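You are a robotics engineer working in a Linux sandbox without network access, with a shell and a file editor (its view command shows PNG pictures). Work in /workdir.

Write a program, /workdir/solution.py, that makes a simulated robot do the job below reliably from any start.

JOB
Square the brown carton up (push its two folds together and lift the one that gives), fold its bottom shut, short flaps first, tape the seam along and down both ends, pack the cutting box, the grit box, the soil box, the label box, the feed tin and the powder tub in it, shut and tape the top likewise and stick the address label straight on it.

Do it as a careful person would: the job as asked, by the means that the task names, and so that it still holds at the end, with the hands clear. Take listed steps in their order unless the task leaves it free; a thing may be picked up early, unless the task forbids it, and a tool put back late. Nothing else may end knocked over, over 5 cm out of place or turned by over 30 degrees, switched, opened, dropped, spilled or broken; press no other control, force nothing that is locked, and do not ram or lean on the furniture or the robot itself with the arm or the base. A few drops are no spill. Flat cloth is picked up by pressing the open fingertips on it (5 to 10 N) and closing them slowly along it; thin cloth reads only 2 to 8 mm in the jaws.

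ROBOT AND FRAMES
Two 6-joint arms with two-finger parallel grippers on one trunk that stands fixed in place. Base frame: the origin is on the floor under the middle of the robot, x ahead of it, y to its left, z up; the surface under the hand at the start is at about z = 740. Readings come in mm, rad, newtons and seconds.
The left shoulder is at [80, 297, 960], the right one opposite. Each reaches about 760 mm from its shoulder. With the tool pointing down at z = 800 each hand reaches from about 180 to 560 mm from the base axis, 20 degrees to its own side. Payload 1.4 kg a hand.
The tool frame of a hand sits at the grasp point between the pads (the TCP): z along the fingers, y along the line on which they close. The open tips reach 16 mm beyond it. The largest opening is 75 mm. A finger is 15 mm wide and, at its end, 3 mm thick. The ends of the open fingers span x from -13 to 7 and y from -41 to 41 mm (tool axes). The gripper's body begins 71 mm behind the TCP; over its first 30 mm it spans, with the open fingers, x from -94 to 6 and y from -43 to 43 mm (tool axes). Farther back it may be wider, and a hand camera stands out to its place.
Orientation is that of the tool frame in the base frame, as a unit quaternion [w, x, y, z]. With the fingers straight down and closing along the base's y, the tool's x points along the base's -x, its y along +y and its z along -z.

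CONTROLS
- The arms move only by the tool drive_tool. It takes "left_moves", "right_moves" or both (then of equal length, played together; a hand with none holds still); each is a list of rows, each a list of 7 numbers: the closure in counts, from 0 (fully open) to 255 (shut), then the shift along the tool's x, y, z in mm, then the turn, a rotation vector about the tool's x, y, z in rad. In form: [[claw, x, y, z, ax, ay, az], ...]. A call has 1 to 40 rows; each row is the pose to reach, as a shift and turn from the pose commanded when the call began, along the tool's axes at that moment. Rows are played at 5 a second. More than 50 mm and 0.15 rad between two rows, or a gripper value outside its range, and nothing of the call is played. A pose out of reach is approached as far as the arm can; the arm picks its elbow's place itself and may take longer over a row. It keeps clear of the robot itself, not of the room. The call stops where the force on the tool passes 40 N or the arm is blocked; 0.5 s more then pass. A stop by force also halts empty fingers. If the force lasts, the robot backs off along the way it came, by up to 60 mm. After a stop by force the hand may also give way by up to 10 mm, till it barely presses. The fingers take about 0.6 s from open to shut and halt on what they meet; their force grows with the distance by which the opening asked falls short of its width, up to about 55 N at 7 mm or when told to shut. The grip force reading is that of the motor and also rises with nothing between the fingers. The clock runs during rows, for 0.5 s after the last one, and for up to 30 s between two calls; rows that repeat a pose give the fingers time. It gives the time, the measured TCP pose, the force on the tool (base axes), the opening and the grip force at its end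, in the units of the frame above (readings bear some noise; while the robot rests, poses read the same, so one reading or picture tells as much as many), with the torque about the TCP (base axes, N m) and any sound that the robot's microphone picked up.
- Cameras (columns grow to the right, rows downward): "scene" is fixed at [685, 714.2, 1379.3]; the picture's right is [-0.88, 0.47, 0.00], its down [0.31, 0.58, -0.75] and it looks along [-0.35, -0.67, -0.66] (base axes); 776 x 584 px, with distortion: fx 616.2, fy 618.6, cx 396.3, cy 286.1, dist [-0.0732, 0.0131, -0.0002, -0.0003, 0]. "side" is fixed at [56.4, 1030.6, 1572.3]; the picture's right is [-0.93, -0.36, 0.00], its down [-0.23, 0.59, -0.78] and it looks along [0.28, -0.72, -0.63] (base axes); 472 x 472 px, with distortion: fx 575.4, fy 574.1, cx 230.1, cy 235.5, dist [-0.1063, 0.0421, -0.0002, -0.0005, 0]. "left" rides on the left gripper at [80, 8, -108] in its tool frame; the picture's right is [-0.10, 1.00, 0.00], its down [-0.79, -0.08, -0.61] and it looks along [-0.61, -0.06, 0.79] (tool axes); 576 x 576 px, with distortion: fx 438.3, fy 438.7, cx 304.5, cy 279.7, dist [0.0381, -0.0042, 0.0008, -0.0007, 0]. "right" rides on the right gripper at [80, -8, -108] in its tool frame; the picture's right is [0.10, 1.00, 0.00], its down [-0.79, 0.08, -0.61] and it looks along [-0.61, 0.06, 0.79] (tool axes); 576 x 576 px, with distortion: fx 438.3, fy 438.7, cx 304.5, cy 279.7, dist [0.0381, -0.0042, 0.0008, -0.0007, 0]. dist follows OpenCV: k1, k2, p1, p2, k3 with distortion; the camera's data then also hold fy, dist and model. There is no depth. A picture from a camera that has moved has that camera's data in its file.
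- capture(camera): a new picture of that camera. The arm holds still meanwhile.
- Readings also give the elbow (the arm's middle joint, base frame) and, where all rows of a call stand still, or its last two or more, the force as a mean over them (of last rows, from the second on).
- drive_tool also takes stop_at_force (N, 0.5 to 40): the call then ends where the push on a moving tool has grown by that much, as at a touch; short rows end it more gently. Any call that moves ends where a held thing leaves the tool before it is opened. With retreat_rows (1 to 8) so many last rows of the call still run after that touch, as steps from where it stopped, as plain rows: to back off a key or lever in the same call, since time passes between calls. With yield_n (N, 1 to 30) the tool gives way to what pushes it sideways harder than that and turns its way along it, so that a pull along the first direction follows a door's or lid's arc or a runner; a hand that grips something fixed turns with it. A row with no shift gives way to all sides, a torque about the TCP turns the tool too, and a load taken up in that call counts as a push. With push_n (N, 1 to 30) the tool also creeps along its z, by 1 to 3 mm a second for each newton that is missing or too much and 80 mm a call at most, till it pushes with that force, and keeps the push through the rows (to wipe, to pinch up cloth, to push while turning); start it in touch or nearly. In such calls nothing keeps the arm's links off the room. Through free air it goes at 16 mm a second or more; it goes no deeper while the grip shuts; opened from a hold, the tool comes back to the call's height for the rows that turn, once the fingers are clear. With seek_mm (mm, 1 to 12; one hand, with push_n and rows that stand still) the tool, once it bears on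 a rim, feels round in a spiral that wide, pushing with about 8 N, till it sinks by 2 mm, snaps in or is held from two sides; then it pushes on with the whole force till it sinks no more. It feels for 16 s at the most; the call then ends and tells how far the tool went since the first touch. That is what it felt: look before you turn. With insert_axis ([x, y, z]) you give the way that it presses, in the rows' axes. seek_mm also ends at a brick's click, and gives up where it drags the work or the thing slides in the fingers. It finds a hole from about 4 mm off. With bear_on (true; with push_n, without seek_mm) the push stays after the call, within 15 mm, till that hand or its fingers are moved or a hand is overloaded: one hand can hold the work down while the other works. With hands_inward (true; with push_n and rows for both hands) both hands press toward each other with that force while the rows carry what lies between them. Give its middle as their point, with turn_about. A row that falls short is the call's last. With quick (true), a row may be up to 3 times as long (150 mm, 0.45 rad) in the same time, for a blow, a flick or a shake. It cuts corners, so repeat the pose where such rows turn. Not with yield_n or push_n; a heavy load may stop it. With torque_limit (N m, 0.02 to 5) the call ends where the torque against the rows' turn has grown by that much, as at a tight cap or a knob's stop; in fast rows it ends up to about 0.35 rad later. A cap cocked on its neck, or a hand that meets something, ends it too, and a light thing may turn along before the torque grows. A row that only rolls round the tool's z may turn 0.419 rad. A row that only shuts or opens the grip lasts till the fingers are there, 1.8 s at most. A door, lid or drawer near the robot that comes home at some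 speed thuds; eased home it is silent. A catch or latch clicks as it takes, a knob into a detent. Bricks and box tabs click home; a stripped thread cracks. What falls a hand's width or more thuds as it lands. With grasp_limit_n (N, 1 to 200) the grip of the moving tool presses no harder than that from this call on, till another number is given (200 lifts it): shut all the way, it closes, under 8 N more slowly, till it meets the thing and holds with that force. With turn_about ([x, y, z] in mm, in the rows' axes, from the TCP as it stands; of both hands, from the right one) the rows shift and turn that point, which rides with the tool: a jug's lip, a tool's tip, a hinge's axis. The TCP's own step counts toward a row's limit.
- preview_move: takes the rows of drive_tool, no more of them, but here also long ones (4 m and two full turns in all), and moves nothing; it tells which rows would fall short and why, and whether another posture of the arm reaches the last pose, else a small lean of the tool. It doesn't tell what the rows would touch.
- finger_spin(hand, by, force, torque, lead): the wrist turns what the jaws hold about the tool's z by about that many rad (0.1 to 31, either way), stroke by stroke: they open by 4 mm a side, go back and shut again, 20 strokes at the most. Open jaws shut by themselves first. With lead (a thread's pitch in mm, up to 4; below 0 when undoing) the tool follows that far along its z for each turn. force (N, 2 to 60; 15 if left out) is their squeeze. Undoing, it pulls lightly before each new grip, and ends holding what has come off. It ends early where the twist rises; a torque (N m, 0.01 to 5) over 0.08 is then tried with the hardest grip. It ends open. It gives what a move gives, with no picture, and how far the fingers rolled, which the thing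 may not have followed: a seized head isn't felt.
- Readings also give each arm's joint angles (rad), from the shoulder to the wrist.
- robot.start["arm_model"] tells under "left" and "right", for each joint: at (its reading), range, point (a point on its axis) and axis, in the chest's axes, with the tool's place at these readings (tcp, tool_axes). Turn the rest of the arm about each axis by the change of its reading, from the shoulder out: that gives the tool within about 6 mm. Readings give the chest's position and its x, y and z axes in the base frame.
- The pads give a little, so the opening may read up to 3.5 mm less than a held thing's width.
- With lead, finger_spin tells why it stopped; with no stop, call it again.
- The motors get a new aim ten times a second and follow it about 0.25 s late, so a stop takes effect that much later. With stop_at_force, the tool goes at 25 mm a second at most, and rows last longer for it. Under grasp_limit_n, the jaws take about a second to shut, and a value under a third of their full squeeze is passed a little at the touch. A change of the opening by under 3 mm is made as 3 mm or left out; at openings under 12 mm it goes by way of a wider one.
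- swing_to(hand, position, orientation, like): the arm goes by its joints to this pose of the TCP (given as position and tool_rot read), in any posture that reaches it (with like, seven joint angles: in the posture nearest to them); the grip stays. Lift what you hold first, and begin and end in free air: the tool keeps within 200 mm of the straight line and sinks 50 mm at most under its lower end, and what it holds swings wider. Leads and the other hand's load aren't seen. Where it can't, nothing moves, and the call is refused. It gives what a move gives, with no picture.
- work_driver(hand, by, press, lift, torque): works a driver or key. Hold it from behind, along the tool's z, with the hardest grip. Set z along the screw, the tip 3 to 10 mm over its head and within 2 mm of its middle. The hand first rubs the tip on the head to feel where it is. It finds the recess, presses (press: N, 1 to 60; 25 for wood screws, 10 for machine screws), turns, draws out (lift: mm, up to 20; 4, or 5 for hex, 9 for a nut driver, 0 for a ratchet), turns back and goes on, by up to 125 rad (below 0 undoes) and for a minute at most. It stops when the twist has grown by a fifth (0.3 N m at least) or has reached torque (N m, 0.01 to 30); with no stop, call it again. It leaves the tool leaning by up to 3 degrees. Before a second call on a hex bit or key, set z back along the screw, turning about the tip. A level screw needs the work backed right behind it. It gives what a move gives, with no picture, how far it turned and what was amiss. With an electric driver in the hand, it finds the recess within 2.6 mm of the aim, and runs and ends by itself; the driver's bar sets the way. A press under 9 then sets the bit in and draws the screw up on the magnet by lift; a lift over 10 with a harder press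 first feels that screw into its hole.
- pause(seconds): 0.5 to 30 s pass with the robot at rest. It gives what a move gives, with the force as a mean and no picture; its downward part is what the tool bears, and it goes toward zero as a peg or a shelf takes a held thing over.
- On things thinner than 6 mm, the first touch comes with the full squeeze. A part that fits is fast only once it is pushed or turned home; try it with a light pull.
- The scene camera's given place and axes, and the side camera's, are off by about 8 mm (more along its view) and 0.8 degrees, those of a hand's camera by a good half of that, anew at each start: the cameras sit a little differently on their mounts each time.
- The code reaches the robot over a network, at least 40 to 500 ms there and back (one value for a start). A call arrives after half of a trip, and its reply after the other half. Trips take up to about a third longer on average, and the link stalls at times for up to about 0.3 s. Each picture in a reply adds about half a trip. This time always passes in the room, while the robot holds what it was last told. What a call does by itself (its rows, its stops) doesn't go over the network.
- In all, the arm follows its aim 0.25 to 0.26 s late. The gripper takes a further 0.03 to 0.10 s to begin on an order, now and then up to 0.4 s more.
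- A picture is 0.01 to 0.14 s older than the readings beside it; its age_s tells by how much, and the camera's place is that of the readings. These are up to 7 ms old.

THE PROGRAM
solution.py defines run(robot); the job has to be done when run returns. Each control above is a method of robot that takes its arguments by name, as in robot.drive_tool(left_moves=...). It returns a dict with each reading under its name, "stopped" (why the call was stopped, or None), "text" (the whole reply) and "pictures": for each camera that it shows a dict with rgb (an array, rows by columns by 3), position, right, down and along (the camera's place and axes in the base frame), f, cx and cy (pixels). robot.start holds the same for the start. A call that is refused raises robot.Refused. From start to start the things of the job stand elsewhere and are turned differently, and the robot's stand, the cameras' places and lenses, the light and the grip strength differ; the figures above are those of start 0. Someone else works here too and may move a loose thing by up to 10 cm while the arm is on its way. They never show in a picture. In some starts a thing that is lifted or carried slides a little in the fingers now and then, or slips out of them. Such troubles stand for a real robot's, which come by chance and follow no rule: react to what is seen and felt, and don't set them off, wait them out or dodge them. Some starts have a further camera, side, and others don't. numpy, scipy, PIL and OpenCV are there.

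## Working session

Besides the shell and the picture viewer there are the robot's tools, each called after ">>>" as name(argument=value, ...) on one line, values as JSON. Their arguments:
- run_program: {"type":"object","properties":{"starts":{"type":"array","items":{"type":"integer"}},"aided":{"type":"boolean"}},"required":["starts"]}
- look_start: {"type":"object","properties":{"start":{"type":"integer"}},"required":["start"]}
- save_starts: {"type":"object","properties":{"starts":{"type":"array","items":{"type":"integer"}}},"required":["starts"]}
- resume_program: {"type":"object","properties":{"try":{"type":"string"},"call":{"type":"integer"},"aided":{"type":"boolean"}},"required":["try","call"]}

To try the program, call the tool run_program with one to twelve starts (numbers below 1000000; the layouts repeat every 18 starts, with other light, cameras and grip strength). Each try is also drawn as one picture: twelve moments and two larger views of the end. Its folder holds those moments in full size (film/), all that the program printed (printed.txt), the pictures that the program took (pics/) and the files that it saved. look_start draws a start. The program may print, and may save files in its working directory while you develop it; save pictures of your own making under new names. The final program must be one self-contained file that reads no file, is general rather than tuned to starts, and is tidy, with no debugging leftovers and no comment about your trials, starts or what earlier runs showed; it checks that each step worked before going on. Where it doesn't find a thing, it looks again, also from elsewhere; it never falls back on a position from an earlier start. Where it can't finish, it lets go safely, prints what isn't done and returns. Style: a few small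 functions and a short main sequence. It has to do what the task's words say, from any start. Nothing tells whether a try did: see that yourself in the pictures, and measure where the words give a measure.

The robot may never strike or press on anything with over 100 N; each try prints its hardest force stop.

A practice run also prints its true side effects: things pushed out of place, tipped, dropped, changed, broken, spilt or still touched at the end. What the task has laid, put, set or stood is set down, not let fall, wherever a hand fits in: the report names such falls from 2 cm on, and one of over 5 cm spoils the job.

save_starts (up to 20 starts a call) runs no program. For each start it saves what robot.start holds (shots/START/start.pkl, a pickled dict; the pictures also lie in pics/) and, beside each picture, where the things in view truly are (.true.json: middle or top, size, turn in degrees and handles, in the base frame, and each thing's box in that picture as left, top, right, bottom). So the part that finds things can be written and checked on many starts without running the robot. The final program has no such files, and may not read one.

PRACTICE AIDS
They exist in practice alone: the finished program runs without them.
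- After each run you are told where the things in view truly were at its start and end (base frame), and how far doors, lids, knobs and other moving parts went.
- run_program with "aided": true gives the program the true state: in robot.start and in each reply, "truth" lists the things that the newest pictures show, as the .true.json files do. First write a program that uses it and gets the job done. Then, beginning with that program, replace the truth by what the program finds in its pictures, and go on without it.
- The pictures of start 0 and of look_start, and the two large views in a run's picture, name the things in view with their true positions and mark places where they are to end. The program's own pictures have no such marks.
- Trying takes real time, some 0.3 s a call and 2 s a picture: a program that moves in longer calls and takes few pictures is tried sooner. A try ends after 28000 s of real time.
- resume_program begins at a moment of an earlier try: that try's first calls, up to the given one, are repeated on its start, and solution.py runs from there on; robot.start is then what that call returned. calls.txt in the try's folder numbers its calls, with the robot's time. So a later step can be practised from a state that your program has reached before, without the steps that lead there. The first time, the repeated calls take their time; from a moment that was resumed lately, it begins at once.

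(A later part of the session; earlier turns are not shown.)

View /workdir/runs/168_start71/film.png

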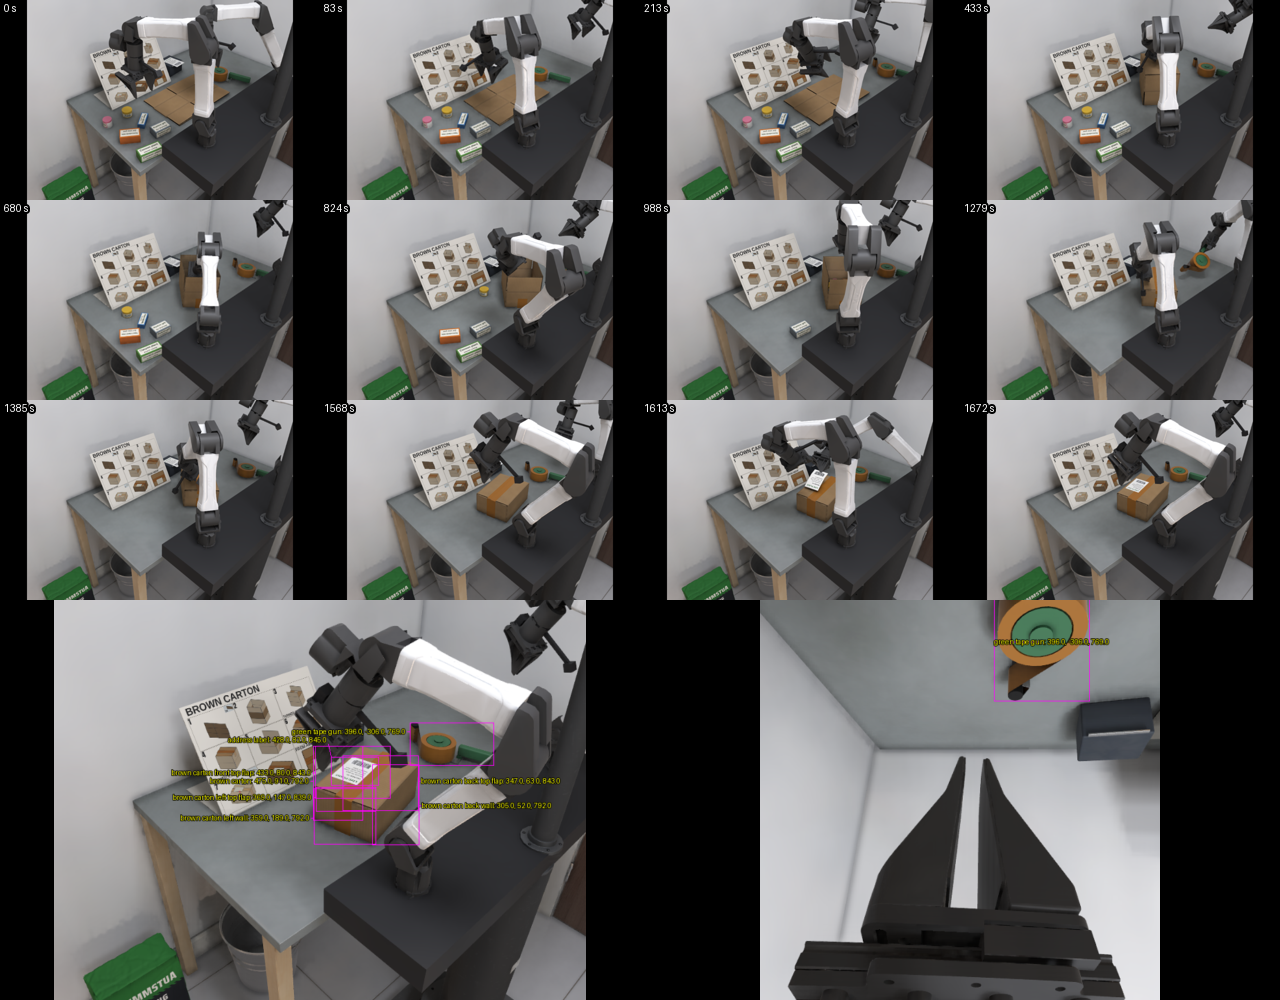

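```bash
cd /workdir && ls runs/168_start71 runs/168_start71/film | head -40; sed -n '622,642p' runs/168_start71/calls.txt | cut -c1-420; cat src/b_arm.py
```

```text
runs/168_start71:
calls.txt
film
film.png
pics
printed.txt
solution.py

runs/168_start71/film:
00_0s.png
01_83s.png
02_213s.png
03_433s.png
04_680s.png
05_824s.png
06_988s.png
07_1279s.png
08_1385s.png
09_1568s.png
10_1613s.png
11_1672s.png
622 1243.5 s drive_tool
623 1244.8 s drive_tool
624 1246.1 s drive_tool
625 1248.4 s drive_tool
626 1251.0 s drive_tool
627 1253.0 s drive_tool
628 1255.6 s drive_tool
629 1257.9 s drive_tool
630 1259.8 s drive_tool
631 1261.6 s drive_tool
632 1262.9 s drive_tool
633 1264.3 s drive_tool
634 1265.8 s drive_tool
635 1267.6 s drive_tool
636 1268.5 s swing_to
637 1269.4 s swing_to
638 1279.3 s drive_tool
639 1282.6 s drive_tool
640 1283.7 s drive_tool
641 1285.0 s drive_tool
642 1286.7 s drive_tool

# ---------------------------------------------------------------- moving the arms

SHORT, CROWDED = 'out of reach', 'the other arm is in the way'
HARMLESS = None, SHORT, CROWDED


class Arm:
    """One arm: where it truly is, where it is meant to be, and the command that puts it there."""

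    def __init__(self, hand, error):
        self.hand, self.side = hand, SIDE[hand]
        self.error = error              # joint zeros, place of the foot, seat of the camera
        self.width, self.force = 75., np.zeros(3)
        self.point = TIP                # where the force acts, in the tool's frame
        self.load, self.least = [], 0   # balls round what is held, and the least opening that holds it
        self.held = self.hold = None    # what it has taken, and the hand's pose in that thing's frame
        self.sighted = None             # the frame of what it holds, in the tool's frame, as its camera saw it
        self.weight, self.centre = 0., TIP
        self.sense, self.trim = np.zeros(6), np.zeros(6)

    def take(self, reply):
        w, x, y, z = reply[self.hand + '_tool_rot']
        self.read = pose(reply[self.hand + '_position'], Rotation.from_quat([x, y, z, w]).as_matrix())
        self.opening, self.felt = reply[self.hand + '_width'], A(reply[self.hand + '_ft_force'])

    @property
    def bent(self):
        q = joints(self.hand, self.read)[0]
        frames = links(self.hand, q)
        return q + sag(frames) - GIVE * self.torque(frames, self.force, self.point)

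    def torque(self, frames, force, point):
        return torques(frames, apply(frames[-1], point), force) + torques(frames, apply(frames[-1], self.centre), self.weight * Z)

    @property
    def T(self):
        return moved(links(self.hand, self.bent + self.error[:6])[-1], self.error[6:9])

    def angles(self, T, force=np.zeros(3), point=None):
        """The readings that belong to a true pose, the lead that makes a force there, and the margin to the limits."""
        T = moved(T, -self.error[6:9])
        q, margin = joints(self.hand, T)
        frames = links(self.hand, q)
        torque = self.torque(frames, force, self.point if point is None else point)
        q = q - self.error[:6] - sag(frames) + GIVE * torque
        lead = torque / STIFFNESS
        return q, lead, np.minimum(np.minimum(q + lead - LOW, HIGH - q - lead).min(-1), np.maximum(margin, 0) * 3 + margin)

    def wanted(self, T, force):
        """The readings and the lead for a pose; where a joint is at its limit, the others keep the force's point in its place."""
        q, lead, _ = self.angles(T, force)
        goal, low, high = apply(links(self.hand, q)[-1], self.point), LOW + .02 - lead, HIGH - .02 - lead
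        for _ in range(8 * ((q < low) | (q > high)).any()):
            q, free = np.clip(q, low, high), np.ones_like(q)
            frames = links(self.hand, q)
            at = apply(frames[-1], self.point)
            for _ in range(2):
                slopes = np.stack([torques(frames, at, f) * free for f in 1000 * EYE], -1)
                step = times(slopes @ inv(slopes.swapaxes(-1, -2) @ slopes + 400 * EYE), goal - at)
                free = (low < q + step) & (q + step < high)
            q = q + step
        return np.clip(q, low, high), lead

    @property
    def ahead(self):
        """How far the point on which the force acts lies from its aim."""
        return apply(self.T, self.point) - apply(self.aim, self.point)

    def balls(self, width=None):
        return np.vstack([hull(self.hand, self.width if width is None else width)] + [(6, *b) for b in self.load])

    def forget(self):
        """After a stop the robot takes the measured pose for its command."""
        self.raw, self.aim = self.read, self.T
        self.force, self.sense, self.trim = np.zeros(3), np.zeros(6), np.zeros(6)

    def commands(self, path, forces):
        """Joint commands along a path that make up for the joints' errors, friction and softness."""
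        q, lead = self.wanted(path, forces)
        last, rows = self.wanted(self.aim, self.force)[0], []
        for now, push in zip(q, lead):
            step, last = now - last, now
            self.trim = self.trim * np.exp(-np.abs(step) / np.where(step * self.trim < 0, .003, .1))
            self.sense = np.clip(self.sense + step / .003, -1, 1)
            rows.append(now + push + FRICTION * self.sense + self.trim)
        return np.clip(rows, LOW + .01, HIGH - .01)


class Rig:
    """The robot, moved by true poses and by the forces that the hands are to exert."""

    def __init__(self, robot):
        self.robot, self.error, self.heard = robot, np.zeros(42), set()
        self.errors = {name: self.error[slot] for name, slot in SLOTS.items()}
        self.fixed = [name for name in robot.start['pictures'] if name not in HANDS]
        self.arms = [Arm(hand, self.errors[hand]) for hand in HANDS]
        self.left, self.right = self.arms
        self.take(robot.start)
        for arm in self.arms:
            self.zero(arm)

    def take(self, reply):
        self.clock = reply.get('clock', getattr(self, 'clock', 0))
        for arm in self.arms:
            if arm.hand + '_position' in reply:
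                arm.take(reply)

    def call(self, name, **arguments):
        reply = getattr(self.robot, name)(**arguments)
        self.take(reply)
        self.heard.update(*(re.findall(r'\w+', line) for line in re.findall('heard: (.*)', reply['text'])))
        return reply

    def other(self, arm):
        return self.right if arm is self.left else self.left

    def shoot(self, name):
        return Shot(self, name, self.call('capture', camera=name)['pictures'][name])

    def wait(self, seconds):
        self.call('pause', seconds=float(np.clip(seconds, .5, 30)))

    def zero(self, arm):
        """Makes the robot's command known by setting it to the pose that is read, as far as the joints' limits allow."""
        T = links(arm.hand, np.clip(joints(arm.hand, arm.read)[0], LOW + .01, HIGH - .01))[-1]
        x, y, z, w = Rotation.from_matrix(ori(T)).as_quat()
        try:
            self.call('swing_to', hand=arm.hand, position=pos(T).tolist(), orientation=[w, x, y, z])
            arm.unsure = False
        except self.robot.Refused:
            arm.unsure = True
        arm.forget()
        arm.raw = T

    def send(self, commands, widths=None, **options):
        """Plays joint commands {arm: rows}, with more rows where the steps are long. Tells why it stopped, if it did."""
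        poses = {arm: np.concatenate([[arm.raw], links(arm.hand, q)[-1]]) for arm, q in commands.items()}
        steps = np.max([np.maximum(norm(np.diff(pos(T), axis=0)) / 46, apart(ori(T[1:]), ori(T[:-1])) / 8)
                        for T in poses.values()], axis=0)
        index, part = A([(i, (k + 1) / n) for i, n in enumerate(np.floor(steps).astype(int) + 1) for k in range(n)]).T
        for first in range(0, len(index), 40):
            i, moves, ends = index[first:first + 40].astype(int), {}, {}
            for arm, T in poses.items():
                rows = between(T[i], T[i + 1], part[first:first + 40])
                ends[arm], rows = rows[-1], inv(arm.raw) @ rows
                width = widths[arm][i] if widths else np.full(len(i), arm.width)
                moves[arm.hand + '_moves'] = np.c_[np.clip(255 * (1 - width / 75), 0, 255), pos(rows), rotvec(ori(rows))].tolist()
            reply = self.call('drive_tool', **moves, **options)
            for arm in poses:
                arm.raw = ends[arm]
                if arm.load and (arm.opening < arm.least or 'left the tool' in reply['text']):
                    self.after_stop({**reply, 'text': ''}, commands, widths, i) if reply['stopped'] else self.zero(arm)
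                    arm.load, arm.weight = [], 0
                    raise Slipped(f'something slipped out of the {arm.hand} hand')
            if reply['stopped']:
                return self.after_stop(reply, commands, widths, i)
            if 'out of reach' in reply['text']:
                for arm in poses:
                    self.zero(arm)
                return CROWDED if 'other arm' in reply['text'] else SHORT

    def after_stop(self, reply, commands, widths, index):
        """A stop slackens both arms: renews the push of one that stood still, and goes on if nothing was amiss."""
        for arm in self.arms:
            arm.raw, arm.unsure = arm.read, True
        row = re.search(r'stopped in row (\d+)', reply['text'])
        rest = slice(index[int(row[1]) - 1 if row else -1], None)
        still = {arm: arm.commands(A([arm.aim] * 2), arm.force) for arm in self.arms if arm not in commands and arm.force.any()}
        harmless = 'left the tool' in reply['text']
        if still:
            self.send(still)
        if harmless:
            return self.send({arm: q[rest] for arm, q in commands.items()}, widths and {arm: w[rest] for arm, w in widths.items()})
        for arm in commands:
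            self.zero(arm)
        return reply['stopped']

    def move(self, paths, forces=None, speed=150, rest=0, widths=None, **options):
        """Moves arms together along {arm: poses}; the {arm: forces} that they exert and their widths change from pose to pose."""
        keys, states = {}, {}
        for arm, path in zip(paths, np.broadcast_arrays(*[np.reshape(path, (-1, 4, 4)) for path in paths.values()])):
            keys[arm] = np.concatenate([[arm.aim], path])
            states[arm] = np.tile(np.r_[arm.force, arm.width], (len(keys[arm]), 1))
            states[arm][1:, :3], states[arm][1:, 3] = (forces or {}).get(arm, arm.force), (widths or {}).get(arm, arm.width)
        spans = np.max([np.max([norm(np.diff(apply(T, arm.point), axis=0)) / speed,
                                apart(ori(T[1:]), ori(T[:-1])) / min(38, 12 + speed / 5),
                                norm(np.diff(states[arm], axis=0) / (12, 12, 12, 25))], axis=0) for arm, T in keys.items()], axis=0)
        clock = np.r_[0, np.cumsum(spans + 1e-6)]
        count = int(np.ceil(clock[-1] * 5))
        u = np.interp(np.arange(1, count + rest + 1) / count * clock[-1], clock, np.arange(len(clock)))
        i = np.minimum(u.astype(int), len(spans) - 1)
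        commands, openings = {}, {}
        for arm, T in keys.items():
            state = states[arm][i] + (u - i)[:, None] * (states[arm][i + 1] - states[arm][i])
            commands[arm], openings[arm] = arm.commands(between(T[i], T[i + 1], u - i, arm.point), state[:, :3]), state[:, 3]
            arm.aim, arm.force, arm.width = T[-1], state[-1, :3], state[-1, 3]
        return self.send(commands, openings, **options)

    def grip(self, arm, width, **options):
        arm.width = width
        return self.move({arm: arm.aim}, rest=3, **options)

    def settle(self, *arms, within=1., tries=4):
        """Corrects what is left of the position error of hands that touch nothing."""
        for _ in range(tries):
            commands = {}
            for arm in arms:
                if max(norm(arm.ahead), 2 * apart(ori(arm.T), ori(arm.aim))) > within:
                    now = joints(arm.hand, arm.read)[0]
                    want, lead = arm.wanted(arm.aim, arm.force)
                    short, lag = want - now, joints(arm.hand, arm.raw)[0] - now - lead
                    way = np.sign(short)
                    lag = np.where(np.abs(short) > .0008, way * np.maximum(way * lag, .75 * FRICTION), lag - short)
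                    arm.sense = np.clip(lag / FRICTION, -1, 1)
                    arm.trim = np.clip(lag - FRICTION * arm.sense, -.04, .04)
                    commands[arm] = arm.commands(A([arm.aim] * 2), arm.force)
            if not commands or self.send(commands):
                return

    def room(self, arm, q, balls, boxes, partner=None):
        """The free distance round each ball of an arm: to the boxes, and to the other arm at a pose (False: leave it out)."""
        centres = ball_centres(arm.hand, q, balls)
        room = clearance(centres, BODY + boxes)
        local = apply(inv(links(arm.hand, q)[1])[..., None, :, :], centres)
        own = norm(local - np.clip(local[..., 2:], 0, 264) * Z) - 45
        room = np.where(balls[:, 0] > 3, np.minimum(room, own), room)
        if partner is not False:
            other = self.other(arm)
            theirs = other.balls()
            theirs = theirs[theirs[:, 4] > 4]
            points = ball_centres(other.hand, joints(other.hand, other.aim if partner is None else partner)[0], theirs)
            bulk = theirs[:, 4] + 8 + 20 * (theirs[:, 0] < 4)
            gaps = [(spatial.distance.cdist(part, points) - bulk).min(-1) for part in np.array_split(centres.reshape(-1, 3), room.size // 4000 + 1)]
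            room = np.minimum(room, np.concatenate(gaps).reshape(room.shape) - 20 * (balls[:, 0] < 4))
        return room - balls[:, 4]

    def strain(self, arm, poses, boxes, force=np.zeros(3), width=None, partner=None, point=None):
        """A cost for each pose: near 0 with room to spare, over 20 at a joint's limit or in a collision."""
        point = arm.point if point is None else point
        q, _, margin = arm.angles(poses, force, point)
        cost = (np.maximum(0, .22 - margin) / .09) ** 2 + 50 * (margin < .02)
        balls = arm.balls(width)
        reach = np.where(balls[:, 0] < 6, 200, np.hypot(balls[:, 1] - point[0], balls[:, 3] - point[2]))
        balls, need, fit = balls[reach > 22], np.minimum(20, reach[reach > 22] / 5), margin > 0
        if fit.any():
            room = (self.room(arm, q[fit] + arm.error[:6], balls, boxes, partner) / need).min(-1)
            cost[fit] += 8 * np.maximum(0, 1 - room) ** 2 + 12 * (room < 0)
        return cost

    def route(self, arm, start, goal, boxes, partner=None):
        """The poses on the best way round the boxes and the other arm, and a cost that is over 10 where it grazes them."""
        ends = A([start, goal])
        lifts = [moved(ends, lift * Z - back * ends[:, :3, 2]) for lift, back in ((0, 60), (70, 0), (140, 0), (130, 80), (240, 0))]
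        spots = [pose((x, y * arm.side, z), turn(Y, -50) @ DOWN) for x in (330, 450) for y in (-60, 150, 380) for z in (1000, 1150)]
        nodes, margin = joints(arm.hand, np.concatenate([ends, *lifts, spots]))
        raised = nodes[:2, None] + np.radians([(0, -10, 0, 0, 0, 0), (0, -24, 0, 0, 0, 0), (0, -20, 14, 0, 0, 0), (0, -40, 20, 0, 0, 0)])
        nodes = np.clip(np.vstack([nodes[:2], nodes[2:][margin[2:] > .05], *raised]), LOW, HIGH)
        balls = arm.balls()
        need = np.minimum(22, self.room(arm, nodes[:2], balls, boxes, partner) - 1)
        origin = ball_centres(arm.hand, nodes[:2], balls)

        def leg(i, j):
            size = np.abs(nodes[i] - nodes[j]).max()
            return np.linspace(nodes[i], nodes[j], int(size / .04) + 2)

        def cost(i, j):
            q = leg(i, j)
            gone = norm(ball_centres(arm.hand, q, balls)[:, None] - origin)
            lack = np.minimum(22, (need + gone / 6).min(1)) - self.room(arm, q, balls, boxes, partner)
            return ((np.maximum(0, lack.max(-1)) / 7) ** 3).sum()

        queue, done = [(0, True, (0,))], set()
        while True:
            total, checked, route = heapq.heappop(queue)
            if route[-1] in done:
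                continue
            if not checked:
                heapq.heappush(queue, (total + cost(*route[-2:]), True, route))
            elif route[-1] == 1:
                break
            else:
                done.add(route[-1])
                for j in set(range(len(nodes))) - done:
                    heapq.heappush(queue, (total + .1 + norm((nodes[j] - nodes[route[-1]]) * [1, 1, 1, .6, .6, .3]), False, route + (j,)))
        path = links(arm.hand, np.vstack([leg(i, j)[1:] for i, j in zip(route, route[1:])]))[-1]
        path[-1] = goal
        return path, total

    def make_way(self, arm):
        """Draws an arm up and away from the other."""
        mine, theirs = [ball_centres(a.hand, joints(a.hand, a.aim)[0], a.balls()) for a in (arm, self.other(arm))]
        gaps = mine[:, None] - theirs
        away = unit((gaps / norm(gaps)[..., None] ** 5).sum((0, 1)))
        self.move({arm: moved(arm.aim, 50 * (away + arm.side * Y) * (1, 1, 0) + 40 * Z)})

    def travel(self, arm, goal, boxes, speed=200, rest=0):
        """Takes an arm round the boxes and the other arm to a pose."""
        other, nearest = self.other(arm), links(arm.hand, np.clip(joints(arm.hand, goal)[0], LOW, HIGH))[-1]
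        for attempt in range(4 * (norm(pos(nearest) - pos(goal)) < 35)):
            if arm.unsure:
                self.zero(arm)
            path, cost = self.route(arm, arm.aim, goal, boxes)
            note('cost', 'route' + arm.hand[0], cost * (cost > 12))  # DEV
            stopped = self.move({arm: path}, speed=speed, rest=rest)
            if not stopped and (arm.unsure or norm(arm.ahead) > 14 or apart(ori(arm.T), ori(goal)) > 4):
                note('astray', arm.hand, arm.ahead, apart(ori(arm.T), ori(goal)))  # DEV
                self.zero(arm)
                stopped = self.move({arm: goal})
            if norm(pos(arm.T) - pos(goal)) < 40:
                return
            if stopped == CROWDED:
                self.make_way(other if attempt % 2 and not other.force.any() else arm)
            else:
                self.move({arm: moved(arm.aim, 30 * Z)})
        raise Failed(f'the {arm.hand} arm does not get where it should')


def smoothest(orientations, costs, stiffness=1.):
    """Picks one orientation for each stage so that their costs and the turns between them are least."""
    keep = [np.argsort(c)[:500] for c in costs]
    options = [np.broadcast_to(orientations, (len(costs),) + orientations.shape[-3:][-3:])[i][k] for i, k in enumerate(keep)]
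    total, back = costs[0][keep[0]], []
    for before, now, c, k in zip(options, options[1:], costs[1:], keep[1:]):
        turns = 3 - now.reshape(-1, 9) @ before.reshape(-1, 9).T
        ways = total + 15 * stiffness * turns
        back.append(ways.argmin(1))
        total = ways.min(1) + c[k]
    picks = [total.argmin()]
    for b in back[::-1]:
        picks.insert(0, b[picks[0]])
    return A([o[i] for o, i in zip(options, picks)]), max(c[k[i]] for c, k, i in zip(costs, keep, picks))
```

```bash
cd /workdir && cat src/h_shut.py; grep -n "def holding" -A12 src/*.py | head -30; grep -l '=== 14' dev/log* | xargs cat | cut -c1-1500 | sed -n 1,60p
```

```text
# ---------------------------------------------------------------- folding an end shut

SHANK = A([(x, side * np.interp(d, (0, 16, 36, 51), (3, 6, 9, 15)), 16 - d) for d in range(0, 52, 4) for side in (-1, 1)
           for x in (6, np.interp(d, (0, 16, 36, 51), (-8, -17, -30, -48)))]) - TIP


def flap_stages(arm, carton, ks, k, plan, room, turns=ORIENTATIONS):
    """Stages for a fingertip on flap k while the flaps ks follow a plan of (bend, distance from the crease, force, offset)."""
    stages = []
    for bend, radius, force, offset in plan:
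        now = carton.folded({j: bend + carton.flaps[j] * np.interp(bend, (45, 90), (1, 0)) * (carton.flaps[j] < 30) for j in ks})
        F = now.flap(k)
        place = apply(F, (CARD / 2, offset * np.sign(F[1, 1]), radius))
        out, _, up = np.moveaxis(ori(F).T @ turns @ SHANK.T, 1, 0)
        sunk = np.where(up < FLAP - radius + 4, -out, 0).max(1)
        frames = links(arm.hand, joints(arm.hand, placed(place, turns, TIP))[0])
        creep = 1000 * (torques(frames, place, F[:3, 0]) * torques(frames, place, F[:3, 2])) @ (1 / STIFFNESS + GIVE)
        liking = (np.maximum(0, sunk - 5) / 2) ** 2 + (angle(turns[:, :, 2], -F[:3, 0] - .5 * Z) / 60) ** 2 + (creep / 1.2) ** 2
        if not force:
            liking += 30 * (joints(arm.hand, placed(place + 15 * Z + 18 * F[:3, 0], turns, TIP))[1] < .08)
        stages.append((place, -(force + .01) * F[:3, 0], room + now.panels(), liking))
    return stages


def close_in(rig, paths, stages):
    """Brings shut fingertips to the start of their paths, last from outside and above."""
    for arm, path in paths.items():
        arm.width, arm.point = 0, TIP
        rig.travel(arm, moved(path[0], 15 * Z - 18 * unit(stages[arm][1][1])), stages[arm][0][2])
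    rig.move({arm: path[0] for arm, path in paths.items()}, speed=60)
    rig.settle(*paths, within=2.5, tries=2)


def press_along(rig, paths, stages, steps):
    """Takes the fingertips through these of their stages, pressing harder where one falls behind."""
    extra = dict.fromkeys(paths, 0)
    for i in steps:
        forces = {arm: stages[arm][i][1] + extra[arm] * unit(stages[arm][i][1]) for arm in paths}
        stopped = rig.move(at_stage(paths, i), forces, speed=60) not in HARMLESS
        for arm in paths:
            lag = -arm.ahead @ unit(forces[arm]) - 5
            extra[arm] = np.clip(extra[arm] + .2 * lag, 0, 9)
            if stopped or lag > 40:
                raise Failed('a flap does not give')


def seam_of(carton):
    """The level direction of the seam, toward the left."""
    return unit(carton.T[:3, 0] * (1, 1, 0)) * np.sign(carton.T[1, 0])


def upper_flaps(carton):
    """The numbers of the upper end's flaps: the short ones left and right, the long ones near and far."""
    end = 0 if carton.T[2, 2] > 0 else 4
    return ([end + k for k in ((0, 2) if carton.T[1, 0] > 0 else (2, 0))],
            [end + k for k in ((3, 1) if carton.T[0, 1] > 0 else (1, 3))])


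def fold_short_flaps(rig, carton, room, bend):
    """Both hands press the short flaps in past flat and hold them there until the creases have set."""
    ks = upper_flaps(carton)[0]
    plan = [(*p, 0) for p in ((-16, 64, 0), (0, 64, 2), (20, 64, 4), (45, 64, 4.5), (70, 64, 5), (95, 62, 5), ((95 + bend) / 2, 58, 4), (bend, 54, 3.5))]
    stages = {arm: flap_stages(arm, carton, ks, k, plan, room) for arm, k in zip(rig.arms, ks)}
    paths = {}
    for arm in rig.arms * 2:
        paths[arm] = fingertip_path(rig, arm, stages[arm], partner=paths.get(rig.other(arm)))
    close_in(rig, paths, stages)
    press_along(rig, paths, stages, range(1, len(plan)))
    rig.wait(5)
    rig.move(at_stage(paths, [6, 5, 4, 3, 2, 1]), dict.fromkeys(paths, 0 * Z), speed=90)
    return carton.folded({k: bend - 50 for k in ks})


def bridge(carton):
    """The left hand laid along the far side of the seam, so that its fingertips and its camera hold both short flaps down."""
    seam = seam_of(carton)
    tip = pos(carton.T) - 78 * seam + 34 * np.cross(seam, Z) + (HEIGHT / 2 - 16) * Z
    return placed(tip, axes(-sin(51) * seam - cos(51) * Z, -Z), (6, 0, 16))


def holding(arm, T, lean=0):
    """The push that holds the carton down: 17 N, or less where the soft joints would give so far that the arm counts as blocked."""
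    force = -17 * (Z + lean)
    q, lead = arm.wanted(T, force)
    return force * min(1, 113 / norm(pos(links(arm.hand, q + lead)[-1]) - pos(links(arm.hand, q)[-1])))


def long_flap_paths(rig, carton, room, bridged):
    """Stages and paths of the right hand on the near flap and of the left, with its jaws level and across the seam, on the far one."""
    (left, right), ks = rig.arms, upper_flaps(carton)[1]
    plan = [(*p, 30) for p in ((-16, 72, 0), (0, 72, 2), (20, 72, 5), (45, 71, 6), (68, 68, 6), (90, 64, 7))]
    turns = level_jaws(times(turn(Z, A([45, 60, 75, 90, 105, 120, 135])), seam_of(carton)), np.arange(-50, 51, 10))
    stages = {left: flap_stages(left, carton, ks, ks[1], plan + plan[-1:], room, turns),
              right: flap_stages(right, carton, ks, ks[0], plan + [(90, 64, 7, -50)], room)}
    paths = {left: fingertip_path(rig, left, stages[left], 3, None, turns)}
    beside = [bridge(carton)] * 4 + list(paths[left][4:]) if bridged else paths[left]
    paths[right] = fingertip_path(rig, right, stages[right], partner=beside)
    paths[left] = fingertip_path(rig, left, stages[left], 3, paths[right][[4, 4, 4, 4, 4, 5, 6]] if bridged else paths[right], turns)
    return stages, paths


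def fold_long_flaps(rig, carton, room, bridged, hold_at):
    """Both hands fold the long flaps; then the left spreads its fingers over the seam, so far along it, and holds them alone."""
    left, right = rig.arms
    left.width = right.width = 0
    stages, paths = long_flap_paths(rig, carton, room, bridged)
    if bridged:
        over = bridge(carton)
        close_in(rig, {right: paths[right]}, stages)
        rig.travel(left, moved(over, 70 * Z), room + carton.panels())
        rig.settle(left, within=2, tries=2)
        left.point = A([58., 4, -49])
        rig.move({left: over}, {left: -9 * Z}, speed=50, rest=2)
        press_along(rig, {right: paths[right]}, stages, (1, 2, 3))
        rig.move({left: moved(over, 110 * Z)}, {left: 0 * Z})
        press_along(rig, {right: paths[right]}, stages, (4,))
        close_in(rig, {left: paths[left]}, stages)
        press_along(rig, {left: paths[left]}, stages, (1, 2, 3, 4))
    else:
        close_in(rig, paths, stages)
        press_along(rig, paths, stages, (1, 2, 3, 4))
    press_along(rig, paths, stages, (5,))
    seam = seam_of(carton)
    far = np.cross(seam, Z)
    rig.move({left: left.aim, right: paths[right][[5, 6, 6]]}, {left: -10 * Z, right: [-5 * Z, -5 * Z - 3 * seam, -10 * Z]}, speed=60)
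    width = 48 / abs(left.aim[:3, 1] @ far)
    over = placed(pos(carton.T) + TOP * Z + hold_at * seam, ori(left.aim), leading_edge(ori(left.aim), -Z) * (1, 0, 1))
    forces = [-4 * Z, -4 * Z + 3 * unit(pos(over) - pos(left.aim)), holding(left, over)]
    if rig.move({left: [left.aim, over, over]}, {left: forces}, speed=40, widths={left: [0, width, width]}) not in HARMLESS:
        raise Failed('the left hand does not come to bear on the seam')
    rig.move({right: [right.aim, moved(right.aim, 30 * Z - 40 * right.aim[:3, 2])]}, {right: 0 * Z})
    return carton.folded({k: 90 for pair in upper_flaps(carton) for k in pair})
src/h_shut.py:83:def holding(arm, T, lean=0):
src/h_shut.py-84-    """The push that holds the carton down: 17 N, or less where the soft joints would give so far that the arm counts as blocked."""
src/h_shut.py-85-    force = -17 * (Z + lean)
src/h_shut.py-86-    q, lead = arm.wanted(T, force)
src/h_shut.py-87-    return force * min(1, 113 / norm(pos(links(arm.hand, q + lead)[-1]) - pos(links(arm.hand, q)[-1])))
src/h_shut.py-88-
src/h_shut.py-89-
src/h_shut.py-90-def long_flap_paths(rig, carton, room, bridged):
src/h_shut.py-91-    """Stages and paths of the right hand on the near flap and of the left, with its jaws level and across the seam, on the far one."""
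src/h_shut.py-92-    (left, right), ks = rig.arms, upper_flaps(carton)[1]
src/h_shut.py-93-    plan = [(*p, 30) for p in ((-16, 72, 0), (0, 72, 2), (20, 72, 5), (45, 71, 6), (68, 68, 6), (90, 64, 7))]
src/h_shut.py-94-    turns = level_jaws(times(turn(Z, A([45, 60, 75, 90, 105, 120, 135])), seam_of(carton)), np.arange(-50, 51, 10))
src/h_shut.py-95-    stages = {left: flap_stages(left, carton, ks, ks[1], plan + plan[-1:], room, turns),
  c67 at 414 -155 h66 k2 | guess 16 40 0 r24 | seen 0 0 0 r0 k0 q84/32
    [align scene -4 0 6 0 3 8 37] [align side 4 3 15 3 -4 -21 38] [board -6 -2 0 58]
=== 14--3096 cams ['scene', 'side'] y1202 worst 4 near 294
0 make_room @68
    gun:1(100 0 -16 0) [tape gu 70 e3 3 2 q35/1] gritl>:5
1 square_up @102
    c108
  c117 at 414 -155 h67 k2 | guess -1 -1 -1 r16 | seen -1 -1 -1 r0 k0 q80/4
  c126 at 414 -156 h67 k2 | guess -1 0 -1 r15 | seen -1 -1 -1 r0 k0 q78/4
    tip:9 [ahead 2 98]
  c144 at 458 -74 h62 k2 | guess -45 -83 -1 r5 | seen 0 -2 -1 r0 k0 q76/4
    c153 tip:35 [ahead 2 1] [ahead 34 -3] [ahead 62 -9] [ahead 88 -13] [ahead 100 -15]
  c183 at 438 5 h80 k31 f[0 0 1 0 0 0 0 0] | guess -20 -142 41 r1 | seen 2 2 28 r0 k27 q22/4
  c183 at 438 5 h80 k31 f[0 0 1 0 0 0 0 0] | guess -20 -142 41 r1 | seen 1 -3 -1 r0 k-1 q66/4
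    tip:21 [ahead 30 5] [ahead 34 6] [ahead 62 11] [ahead 88 2] [ahead 100 -1]
  c211 at 424 -53 h81 k88 f[0 0 1 0 0 0 0 0] | guess 9 16 0 r0 | seen 0 -2 0 r0 k0 q74/4
2 stand_on_end @212
    pinch:56 [astray left -1 0 -3 5]
  c237 at 414 -60 h138 k87 f[1 1 10 1 0 0 1 1] | guess -13 10 0 r0 | seen 2 0 0 r1 k1 f[1 3 2 2] q75/4
3 fold_in @238
    tip:5 tip:6 tip:7 tip:5 c257(414 -59 h138 k88 f92 -2 94 -1)
4 seal @258
    tip:6 tip:6 c274(418 -59 h138 k90 f94 90 94 90) [gun 3 -1 -4 0 65] [gun 0 0 0 -1 74] [wall 1] roll:22(136 -57 48) roll:2(-75 0 78) [wall 0 11 rip] <314 snap> c327 [tape 99 99 99 99 99 99 99 99]
5 turn_over @330
    tip:6 c349
  c367 at 418 -52 h141 k90 f[93 90 93 90 0 1 1 1] | guess -6 -8 0 r3 | seen 1 -1 0 r0 k-0 f[1 1 2 0] q80/4
6 pack @368
    [powder  371 e-64 -174 0 q0/1] c381 powdl:5 [powder  384 e1 3 0 q33/1] c407 label:7 [label b 410 e-23 -11 63 q27/1] [label b 414 e31 20 81 q15/3] c424 label:6 c449 feedl:7 [feed ti 452 e-2 3 0 q33/1] c474 soill:9 c487 soill:11 [soil bo 490 e0 5 0 q44/1]
  c514 at 425 -62 h143 k90 f[93 90 90 90 -1 1 -2 1] | guess -7 10 0 r3 | seen 1 0 0 r0 k-1 f[0 2 2 0] q79/4
    c531 cuttl:13 [cutting 534 e15 -41 -89 q19/1] c544 cuttl:13 c568 gritl:13 c581 gritl:10 c606
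7 fold_in @607
    tip:4 tip:6 tip:7 tip:6 c626(404 -60 h138 k90 f72 1 75 1)
8 seal @627
    tip:8 c652(406 -57 h138 k90 f90 90 90 85) [gun 4 -1 -3 0 64] [gun 1 0 0 0 73] [wall 3] roll:34(136 -57 48) roll:7(-75 0 78) [wall 1 10 rip] <690 snap> c703 [tape 99 99 99 99 99 99 99 99]
9 put_gun_back @706
    pick:0(26 0) lay:0(400 15 99) tip:7 c723 gun:1(100 0 -16 0) [tape gu 725 e1 3 1 q37/1]
10 label_carton @743
    pick:0(26 0) [label 2 0 -1 13 q72] c790 [label 0 -2 1 q60]
DONE 
  end @797 sim 1420 real 1321 cpu 149 mem 606
```

```bash
cd /workdir && cat src/f_square.py
```

```text
# ---------------------------------------------------------------- squaring up

TIP_CORNERS = A([(x, y, 16) for x in (-8, 6) for y in (-3, 3)], float)


def lying(fold, across, corner):
    """The carton on its long wall with its left fold at `fold`, opened to `corner`."""
    R = axes(np.cross(across, Z), across)
    return Carton(pose(fold + R @ (LENGTH / 2 * X + WIDTH / 2 * A([cos(corner), sin(corner), 0])), R), corner)


def folds(carton):
    """The left and the right fold of a lying carton."""
    half = LENGTH / 2 * X + WIDTH / 2 * A([cos(carton.corner), sin(carton.corner), 0])
    return apply(carton.T, -half), apply(carton.T, half)


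def leading_edge(R, way):
    """The point of the shut fingertips that is foremost along a way."""
    ahead = TIP_CORNERS @ times(R.swapaxes(-1, -2), way)[..., None]
    weights = np.exp(2 * (ahead - ahead.max(-2, keepdims=True)))
    return (weights * TIP_CORNERS).sum(-2) / weights.sum(-2)


def fingertip_path(rig, arm, stages, stiffness=1., partner=None, turns=ORIENTATIONS):
    """Poses for the shut fingertips through stages of (place, force, boxes, cost of each orientation)."""
    costs = []
    for i, (place, force, boxes, liking) in enumerate(stages):
        liking = liking + np.zeros(len(turns))
        cost, fair = liking + 100., liking < 25
        poses = placed(place, turns[fair], leading_edge(turns[fair], unit(force)))
        cost[fair] = liking[fair] + rig.strain(arm, poses, boxes, force, 0, False if partner is None else partner[i], TIP)
        costs.append(cost)
    turns, worst = smoothest(turns, costs, stiffness)
    note('cost', 'tip', worst)  # DEV
    return placed(A([s[0] for s in stages]), turns, leading_edge(turns, unit(A([s[1] for s in stages]))))


def pointing(direction, slack):
    return (angle(ORIENTATIONS[:, :, 2], direction) / slack) ** 2


def poking(way, height):
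    """How ill each orientation suits a poke at a height, with the fingertips on the table."""
    edge = times(ORIENTATIONS, leading_edge(ORIENTATIONS, way))
    rise = edge[:, 2] - (ORIENTATIONS[:, 2] @ TIP_CORNERS.T).min(-1)
    behind = edge @ way - (way @ ORIENTATIONS @ A([(x, y, 0) for x in (-17, 6) for y in (-6, 6)]).T).max(-1)
    return ((rise - height) / .7) ** 2 + np.maximum(0, 4 - behind) ** 2


def level_jaws(closing, leans):
    """Orientations that point down, close along the given level directions and lean round them."""
    closing = np.reshape(closing, (-1, 1, 3))
    z = times(rot(np.radians(leans)[:, None] * closing), -Z)
    return np.concatenate([axes(z, np.cross(way * closing, z)).reshape(-1, 3, 3) for way in (1, -1)])


def crowding(frames, points, room, need):
    """How badly points that ride on each of the frames lack free room round them."""
    low = apply(frames[:, None], A(points, float)) * (1, 1, 0) + (TABLE + 20) * Z
    return (np.maximum(0, need - clearance(low, room, table=False).min(1)) / 5) ** 2


def elbow_room(scene, room):
    """A place near the flat carton's own that is handy for the arms and leaves room at its folds."""
    flat, steps = scene.carton, A(list(itertools.product(range(-130, 91, 10), range(-180, 91, 10), range(-12, 33, 4))), float)
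    frames = pose(pos(flat.T) + steps * (1, 1, 0), turn(Z, steps[:, 2]) @ ori(flat.T))
    x, y, yaw = frames[:, 0, 3], frames[:, 1, 3], heading(-frames[:, :3, 2])
    cost = norm(steps / (60, 60, 15)) + (np.maximum(0, np.abs(x - 395) - 25) / 35) ** 2 + (np.maximum(0, np.abs(y + 155) - 20) / 18) ** 2
    cost += (np.maximum(0, np.abs(yaw + 3) - 5) / 6) ** 2 + (np.maximum(0, 85 - scene.on_table(pos(frames))) / 8) ** 2
    edge = rim(A([205, 137]))[:, [0, 2, 1]]
    best = np.argsort(cost)[:1500]
    cost, frames = cost[best], frames[best]
    cost += crowding(frames, edge, room, 16) + crowding(between(flat.T, frames, np.full(len(best), .5)), edge, room, 4)
    cost += crowding(frames, [(a, 0, b) for a in (-225, 225) for b in (-30, 0, 30)], room, 28)
    return flat.but(T=frames[cost.argmin()])


def drag(rig, flat, goal, room):
    """Slides the flat carton with two spread fingertips on its middle."""
    arm, boxes = rig.right, room + flat.panels()
    frames = between(flat.T, goal.T, (0, .5, 1))
    turns = level_jaws(times(turn(Z, np.arange(-60, 61, 20)), flat.T[:3, 0] * (1, 1, 0)), np.arange(-30, 31, 10))
    paths = frames[:, None] @ inv(flat.T) @ placed(pos(flat.T) * (1, 1, 0) + (TABLE + 13) * Z, turns, TIP)
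    costs = sum(rig.strain(arm, T, room, -10 * Z, 70, point=TIP) for T in paths) + (angle(turns[:, :, 2], -Z) / 30) ** 2
    path = paths[:, costs.argmin()]
    arm.width, arm.point = 70, TIP
    rig.travel(arm, moved(path[0], 25 * Z), boxes)
    pull = 4 * unit(pos(goal.T) - pos(flat.T)) - 10 * Z
    rig.move({arm: path[[0, 0, 1, 2, 2]]}, {arm: [0 * Z, -10 * Z, pull, pull, 0 * Z]}, speed=50)
    rig.move({arm: moved(path[2], 40 * Z)})


JAWS = 58.


def pocket(carton):
    """The right hand's pose at the right fold: one pad behind it and, once it has risen, the other fingertip on the upper wall."""
    across, corner = carton.T[:3, 0], carton.corner
    lean = np.interp(corner, (45, 80), (18, 25))
    drop = np.interp(corner, (6, 22), (9, JAWS * sin(lean)))
    back = np.tan(np.radians(min(lean, 90 - corner)))
    tip = folds(carton)[1] + (CARD - drop) * Z + (CARD * sin(corner) - drop * back) * across
    return placed(tip, axes(-sin(lean) * across - cos(lean) * Z, np.cross(across, Z)), (-1, -JAWS / 2, 16))


def touch_table(rig, paths):
    """Lowers the fingertips from just over the table until they bear on it; tells how far below their aims that was."""
    rig.settle(*paths, within=1.5, tries=2)
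    rig.move(paths, dict.fromkeys(paths, -3 * Z), speed=25, rest=2)
    return [arm.aim[2, 3] - arm.T[2, 3] for arm in paths]


def on_table(T, width):
    """The pose lowered or raised until the fingertips just touch the table."""
    corners = TIP_CORNERS + np.sign(TIP_CORNERS) * Y * width / 2
    return moved(T, (TABLE - apply(T, corners)[:, 2].min()) * Z)


def opening_plan(rig, carton, room, squeeze):
    """The carton's stages from its present corner to past square, and each hand's poses and forces."""
    left, right = rig.arms
    across, steps = carton.T[:3, 0], A([2, 6, 11, 20, 34, 48, 62, 75, 88, 100])
    corners = np.r_[carton.corner, steps[steps > carton.corner + 3]]
    stages = [lying(folds(carton)[0] - 5 * across, across, c) for c in corners]
    near, far = np.moveaxis(A([folds(c) for c in stages]), 1, 0)
    push, hold = (np.interp(corners, steps, table)[:, None] for table in
                  ((squeeze, squeeze, 16, 11, 9, 7, 6, 5, 4, 3), (0, 0, 0, 0, 1, 2, 3, 4, 5, 7)))
    push = push * unit(near - far) - hold * times(turn(-np.cross(Z, across), corners), across)
    resist = -(push @ across)[:, None] * across - np.interp(corners, (11, 34), (7, 3))[:, None] * Z
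    stop = fingertip_path(rig, left, [(near[0], resist[0], room + stages[k].panels(), poking(across, 3.5)) for k in (0, -1)], 1000)[0]
    left.width, left.point, right.width, right.point = 0, leading_edge(ori(stop), across), JAWS, TIP
    lifted = A([pocket(c) for c in stages])
    lifted[0] = on_table(lifted[0], JAWS) if carton.corner < 4 else lifted[0]
    return stages, {left: A([on_table(stop, 0)] * len(stages)), right: lifted}, {left: resist, right: push}


def at_stage(table, index):
    return {arm: rows[index] for arm, rows in table.items()}


def meet_folds(rig, carton, paths, boxes, rise):
    """Sets the fingertips down beside both folds and brings them in touch; corrects the paths by where the table is felt."""
    left, right = rig.arms
    across = carton.T[:3, 0]
    downs = {left: moved(paths[left][0], -3 * across), right: moved(paths[right][0], 14 * across)}
    for arm, T in downs.items():
        rig.travel(arm, moved(T, 30 * Z), boxes)
    rig.move({arm: moved(T, 9 * Z) for arm, T in downs.items()}, speed=60)
    low = rig.arms if carton.corner < 4 else [left]
    for arm, depth in zip(low, touch_table(rig, {arm: moved(downs[arm], -2 * Z) for arm in low})):
        paths[arm] = moved(paths[arm], (-2 - depth + rise * (arm is right)) * Z)
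    rig.move({right: moved(paths[right][0], 13 * across)}, {right: 0 * Z}, speed=20)
    rig.settle(right, tries=2)
    rig.move(at_stage(paths, 0), {left: 2 * across - 3 * Z, right: -2 * across}, speed=25)


def shove(rig, carton, distance):
    """While the right hand pins the carton open, the left comes off the table and pushes it to the right."""
    left, right = rig.arms
    across = carton.T[:3, 0]
    pin, start = -16 * Z - across, left.aim
    rig.move({right: [right.aim] * 2, left: start}, {right: pin, left: [left.force, 0 * Z]})
    rig.move({left: moved(start, A([[-12], [-16], [-6]]) * across + A([[1], [22], [22]]) * Z)}, speed=50)
    rig.move({left: moved(start, A([[-6], [distance - 6]]) * across + 22 * Z), right: moved(right.aim, A([[0], [distance]]) * across)},
             {left: 3 * across, right: -8 * Z}, speed=50)
    rig.move({left: [left.aim, moved(left.aim, 30 * Z - 50 * across)], right: right.aim}, {left: [left.force, 0 * Z], right: pin}, speed=70)
    return carton.but(T=moved(carton.T, distance * across))


def open_up(rig, carton, room, squeeze, rise):
    """Pushes the folds together and lifts the right one until the carton is past square. Gives None if it does not follow."""
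    left, right = rig.arms
    stages, paths, forces = opening_plan(rig, carton, room, squeeze)
    across, done = carton.T[:3, 0], 0
    meet_folds(rig, carton, paths, room + carton.panels(), rise)
    for corner in (carton.corner, 34, 62, 88, 100):
        upto = sum(c.corner <= corner for c in stages)
        if upto > done:
            stopped = rig.move(at_stage(paths, slice(done, upto)), at_stage(forces, slice(done, upto)), speed=30 if corner < 40 else 50)
            ahead, done = right.ahead @ unit(forces[right][upto - 1]), upto
            note('ahead', corner, ahead)  # DEV
            if stopped or not -17 < ahead < 26:
                if ahead < 0:
                    rig.move(at_stage(paths, np.arange(done)[::-1]), {arm: 5 * unit(f[0]) for arm, f in forces.items()}, speed=60)
                rig.move({arm: moved(arm.aim, A([[0], [50]]) * Z - 20 * arm.side * across) for arm in rig.arms}, dict.fromkeys(rig.arms, 0 * Z), speed=60)
                return None
    opened = shove(rig, stages[-1], np.clip(stages[-1].T[1, 3] + 125, 0, 120))
    rig.travel(left, moved(left.aim, 130 * Z - 110 * across - 40 * X), room + opened.panels())
    return opened


def set_creases(rig, carton, room, seconds):
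    """With the right fold between the fingers, leans the carton well past square, holds it there and lets it spring back."""
    arm = rig.right
    start, across = folds(carton)[0], unit(carton.T[:3, 0] * [1, 1, 0])
    stages = [lying(start, across, c) for c in np.r_[np.linspace(carton.corner, 135, 4), np.linspace(135, 91, 4)[1:]]]
    forces = -A([15, 11, 7, 4, 3, 2, 0])[:, None] * Z
    path = A([pocket(c) for c in stages])
    if not arm.force.any():
        arm.width, arm.point = JAWS, TIP
        rig.travel(arm, moved(path[0], 20 * (across + Z)), room + carton.panels())
        rig.move({arm: path[0]}, speed=40)
    rig.move({arm: path[:4]}, {arm: forces[:4]}, speed=60)
    rig.wait(seconds)
    rig.move({arm: path[4:]}, {arm: forces[4:]}, speed=60)
    rig.move({arm: moved(path[-1], A([12 * Z + 8 * across, 45 * (Z + across)]))})
    return stages[-1].but(corner=90.)


def lay_ready(rig, scene):
    """Drags the flat carton to where the hands can get at its folds."""
    for slack in (6, 12, 20):
        goal = elbow_room(scene, scene.room())
        if norm(pos(goal.T) - pos(scene.carton.T)) < 25 and apart(ori(goal.T), ori(scene.carton.T)) < slack:
            return
        drag(rig, scene.carton, goal, scene.room())
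        see_carton(rig, scene, [goal])


def see_lying(rig, scene, likely):
    """The lying carton, whether it has stayed open or sunk back."""
    fold, across = folds(scene.carton)[0], scene.carton.T[:3, 0]
    return see_carton(rig, scene, [likely, lying(fold, across, 10.), lying(fold, across, 45.)], corner=20)


def square_up(rig, scene):
    """Opens the flat carton; stiff creases give sooner to a fingertip that is raised to the fold's own height."""
    see_carton(rig, scene)
    for squeeze, rise in ((26, 1.5), (24, 7), (24, 8.5), (27, 5.5), (27, 1.5), (26, 7)):
        carton = scene.carton
        if carton.corner < 4:
            lay_ready(rig, scene)
        opened = carton if carton.corner > 79 else open_up(rig, scene.carton, scene.room(), squeeze, rise)
        if opened:
            scene.carton = set_creases(rig, opened, scene.room(), np.clip((90 - carton.corner) / 3, .5, 4))
        if see_lying(rig, scene, scene.carton.but(corner=85.) if opened else scene.carton).corner > 86:
            return
    raise Failed('the carton does not stay square')
```

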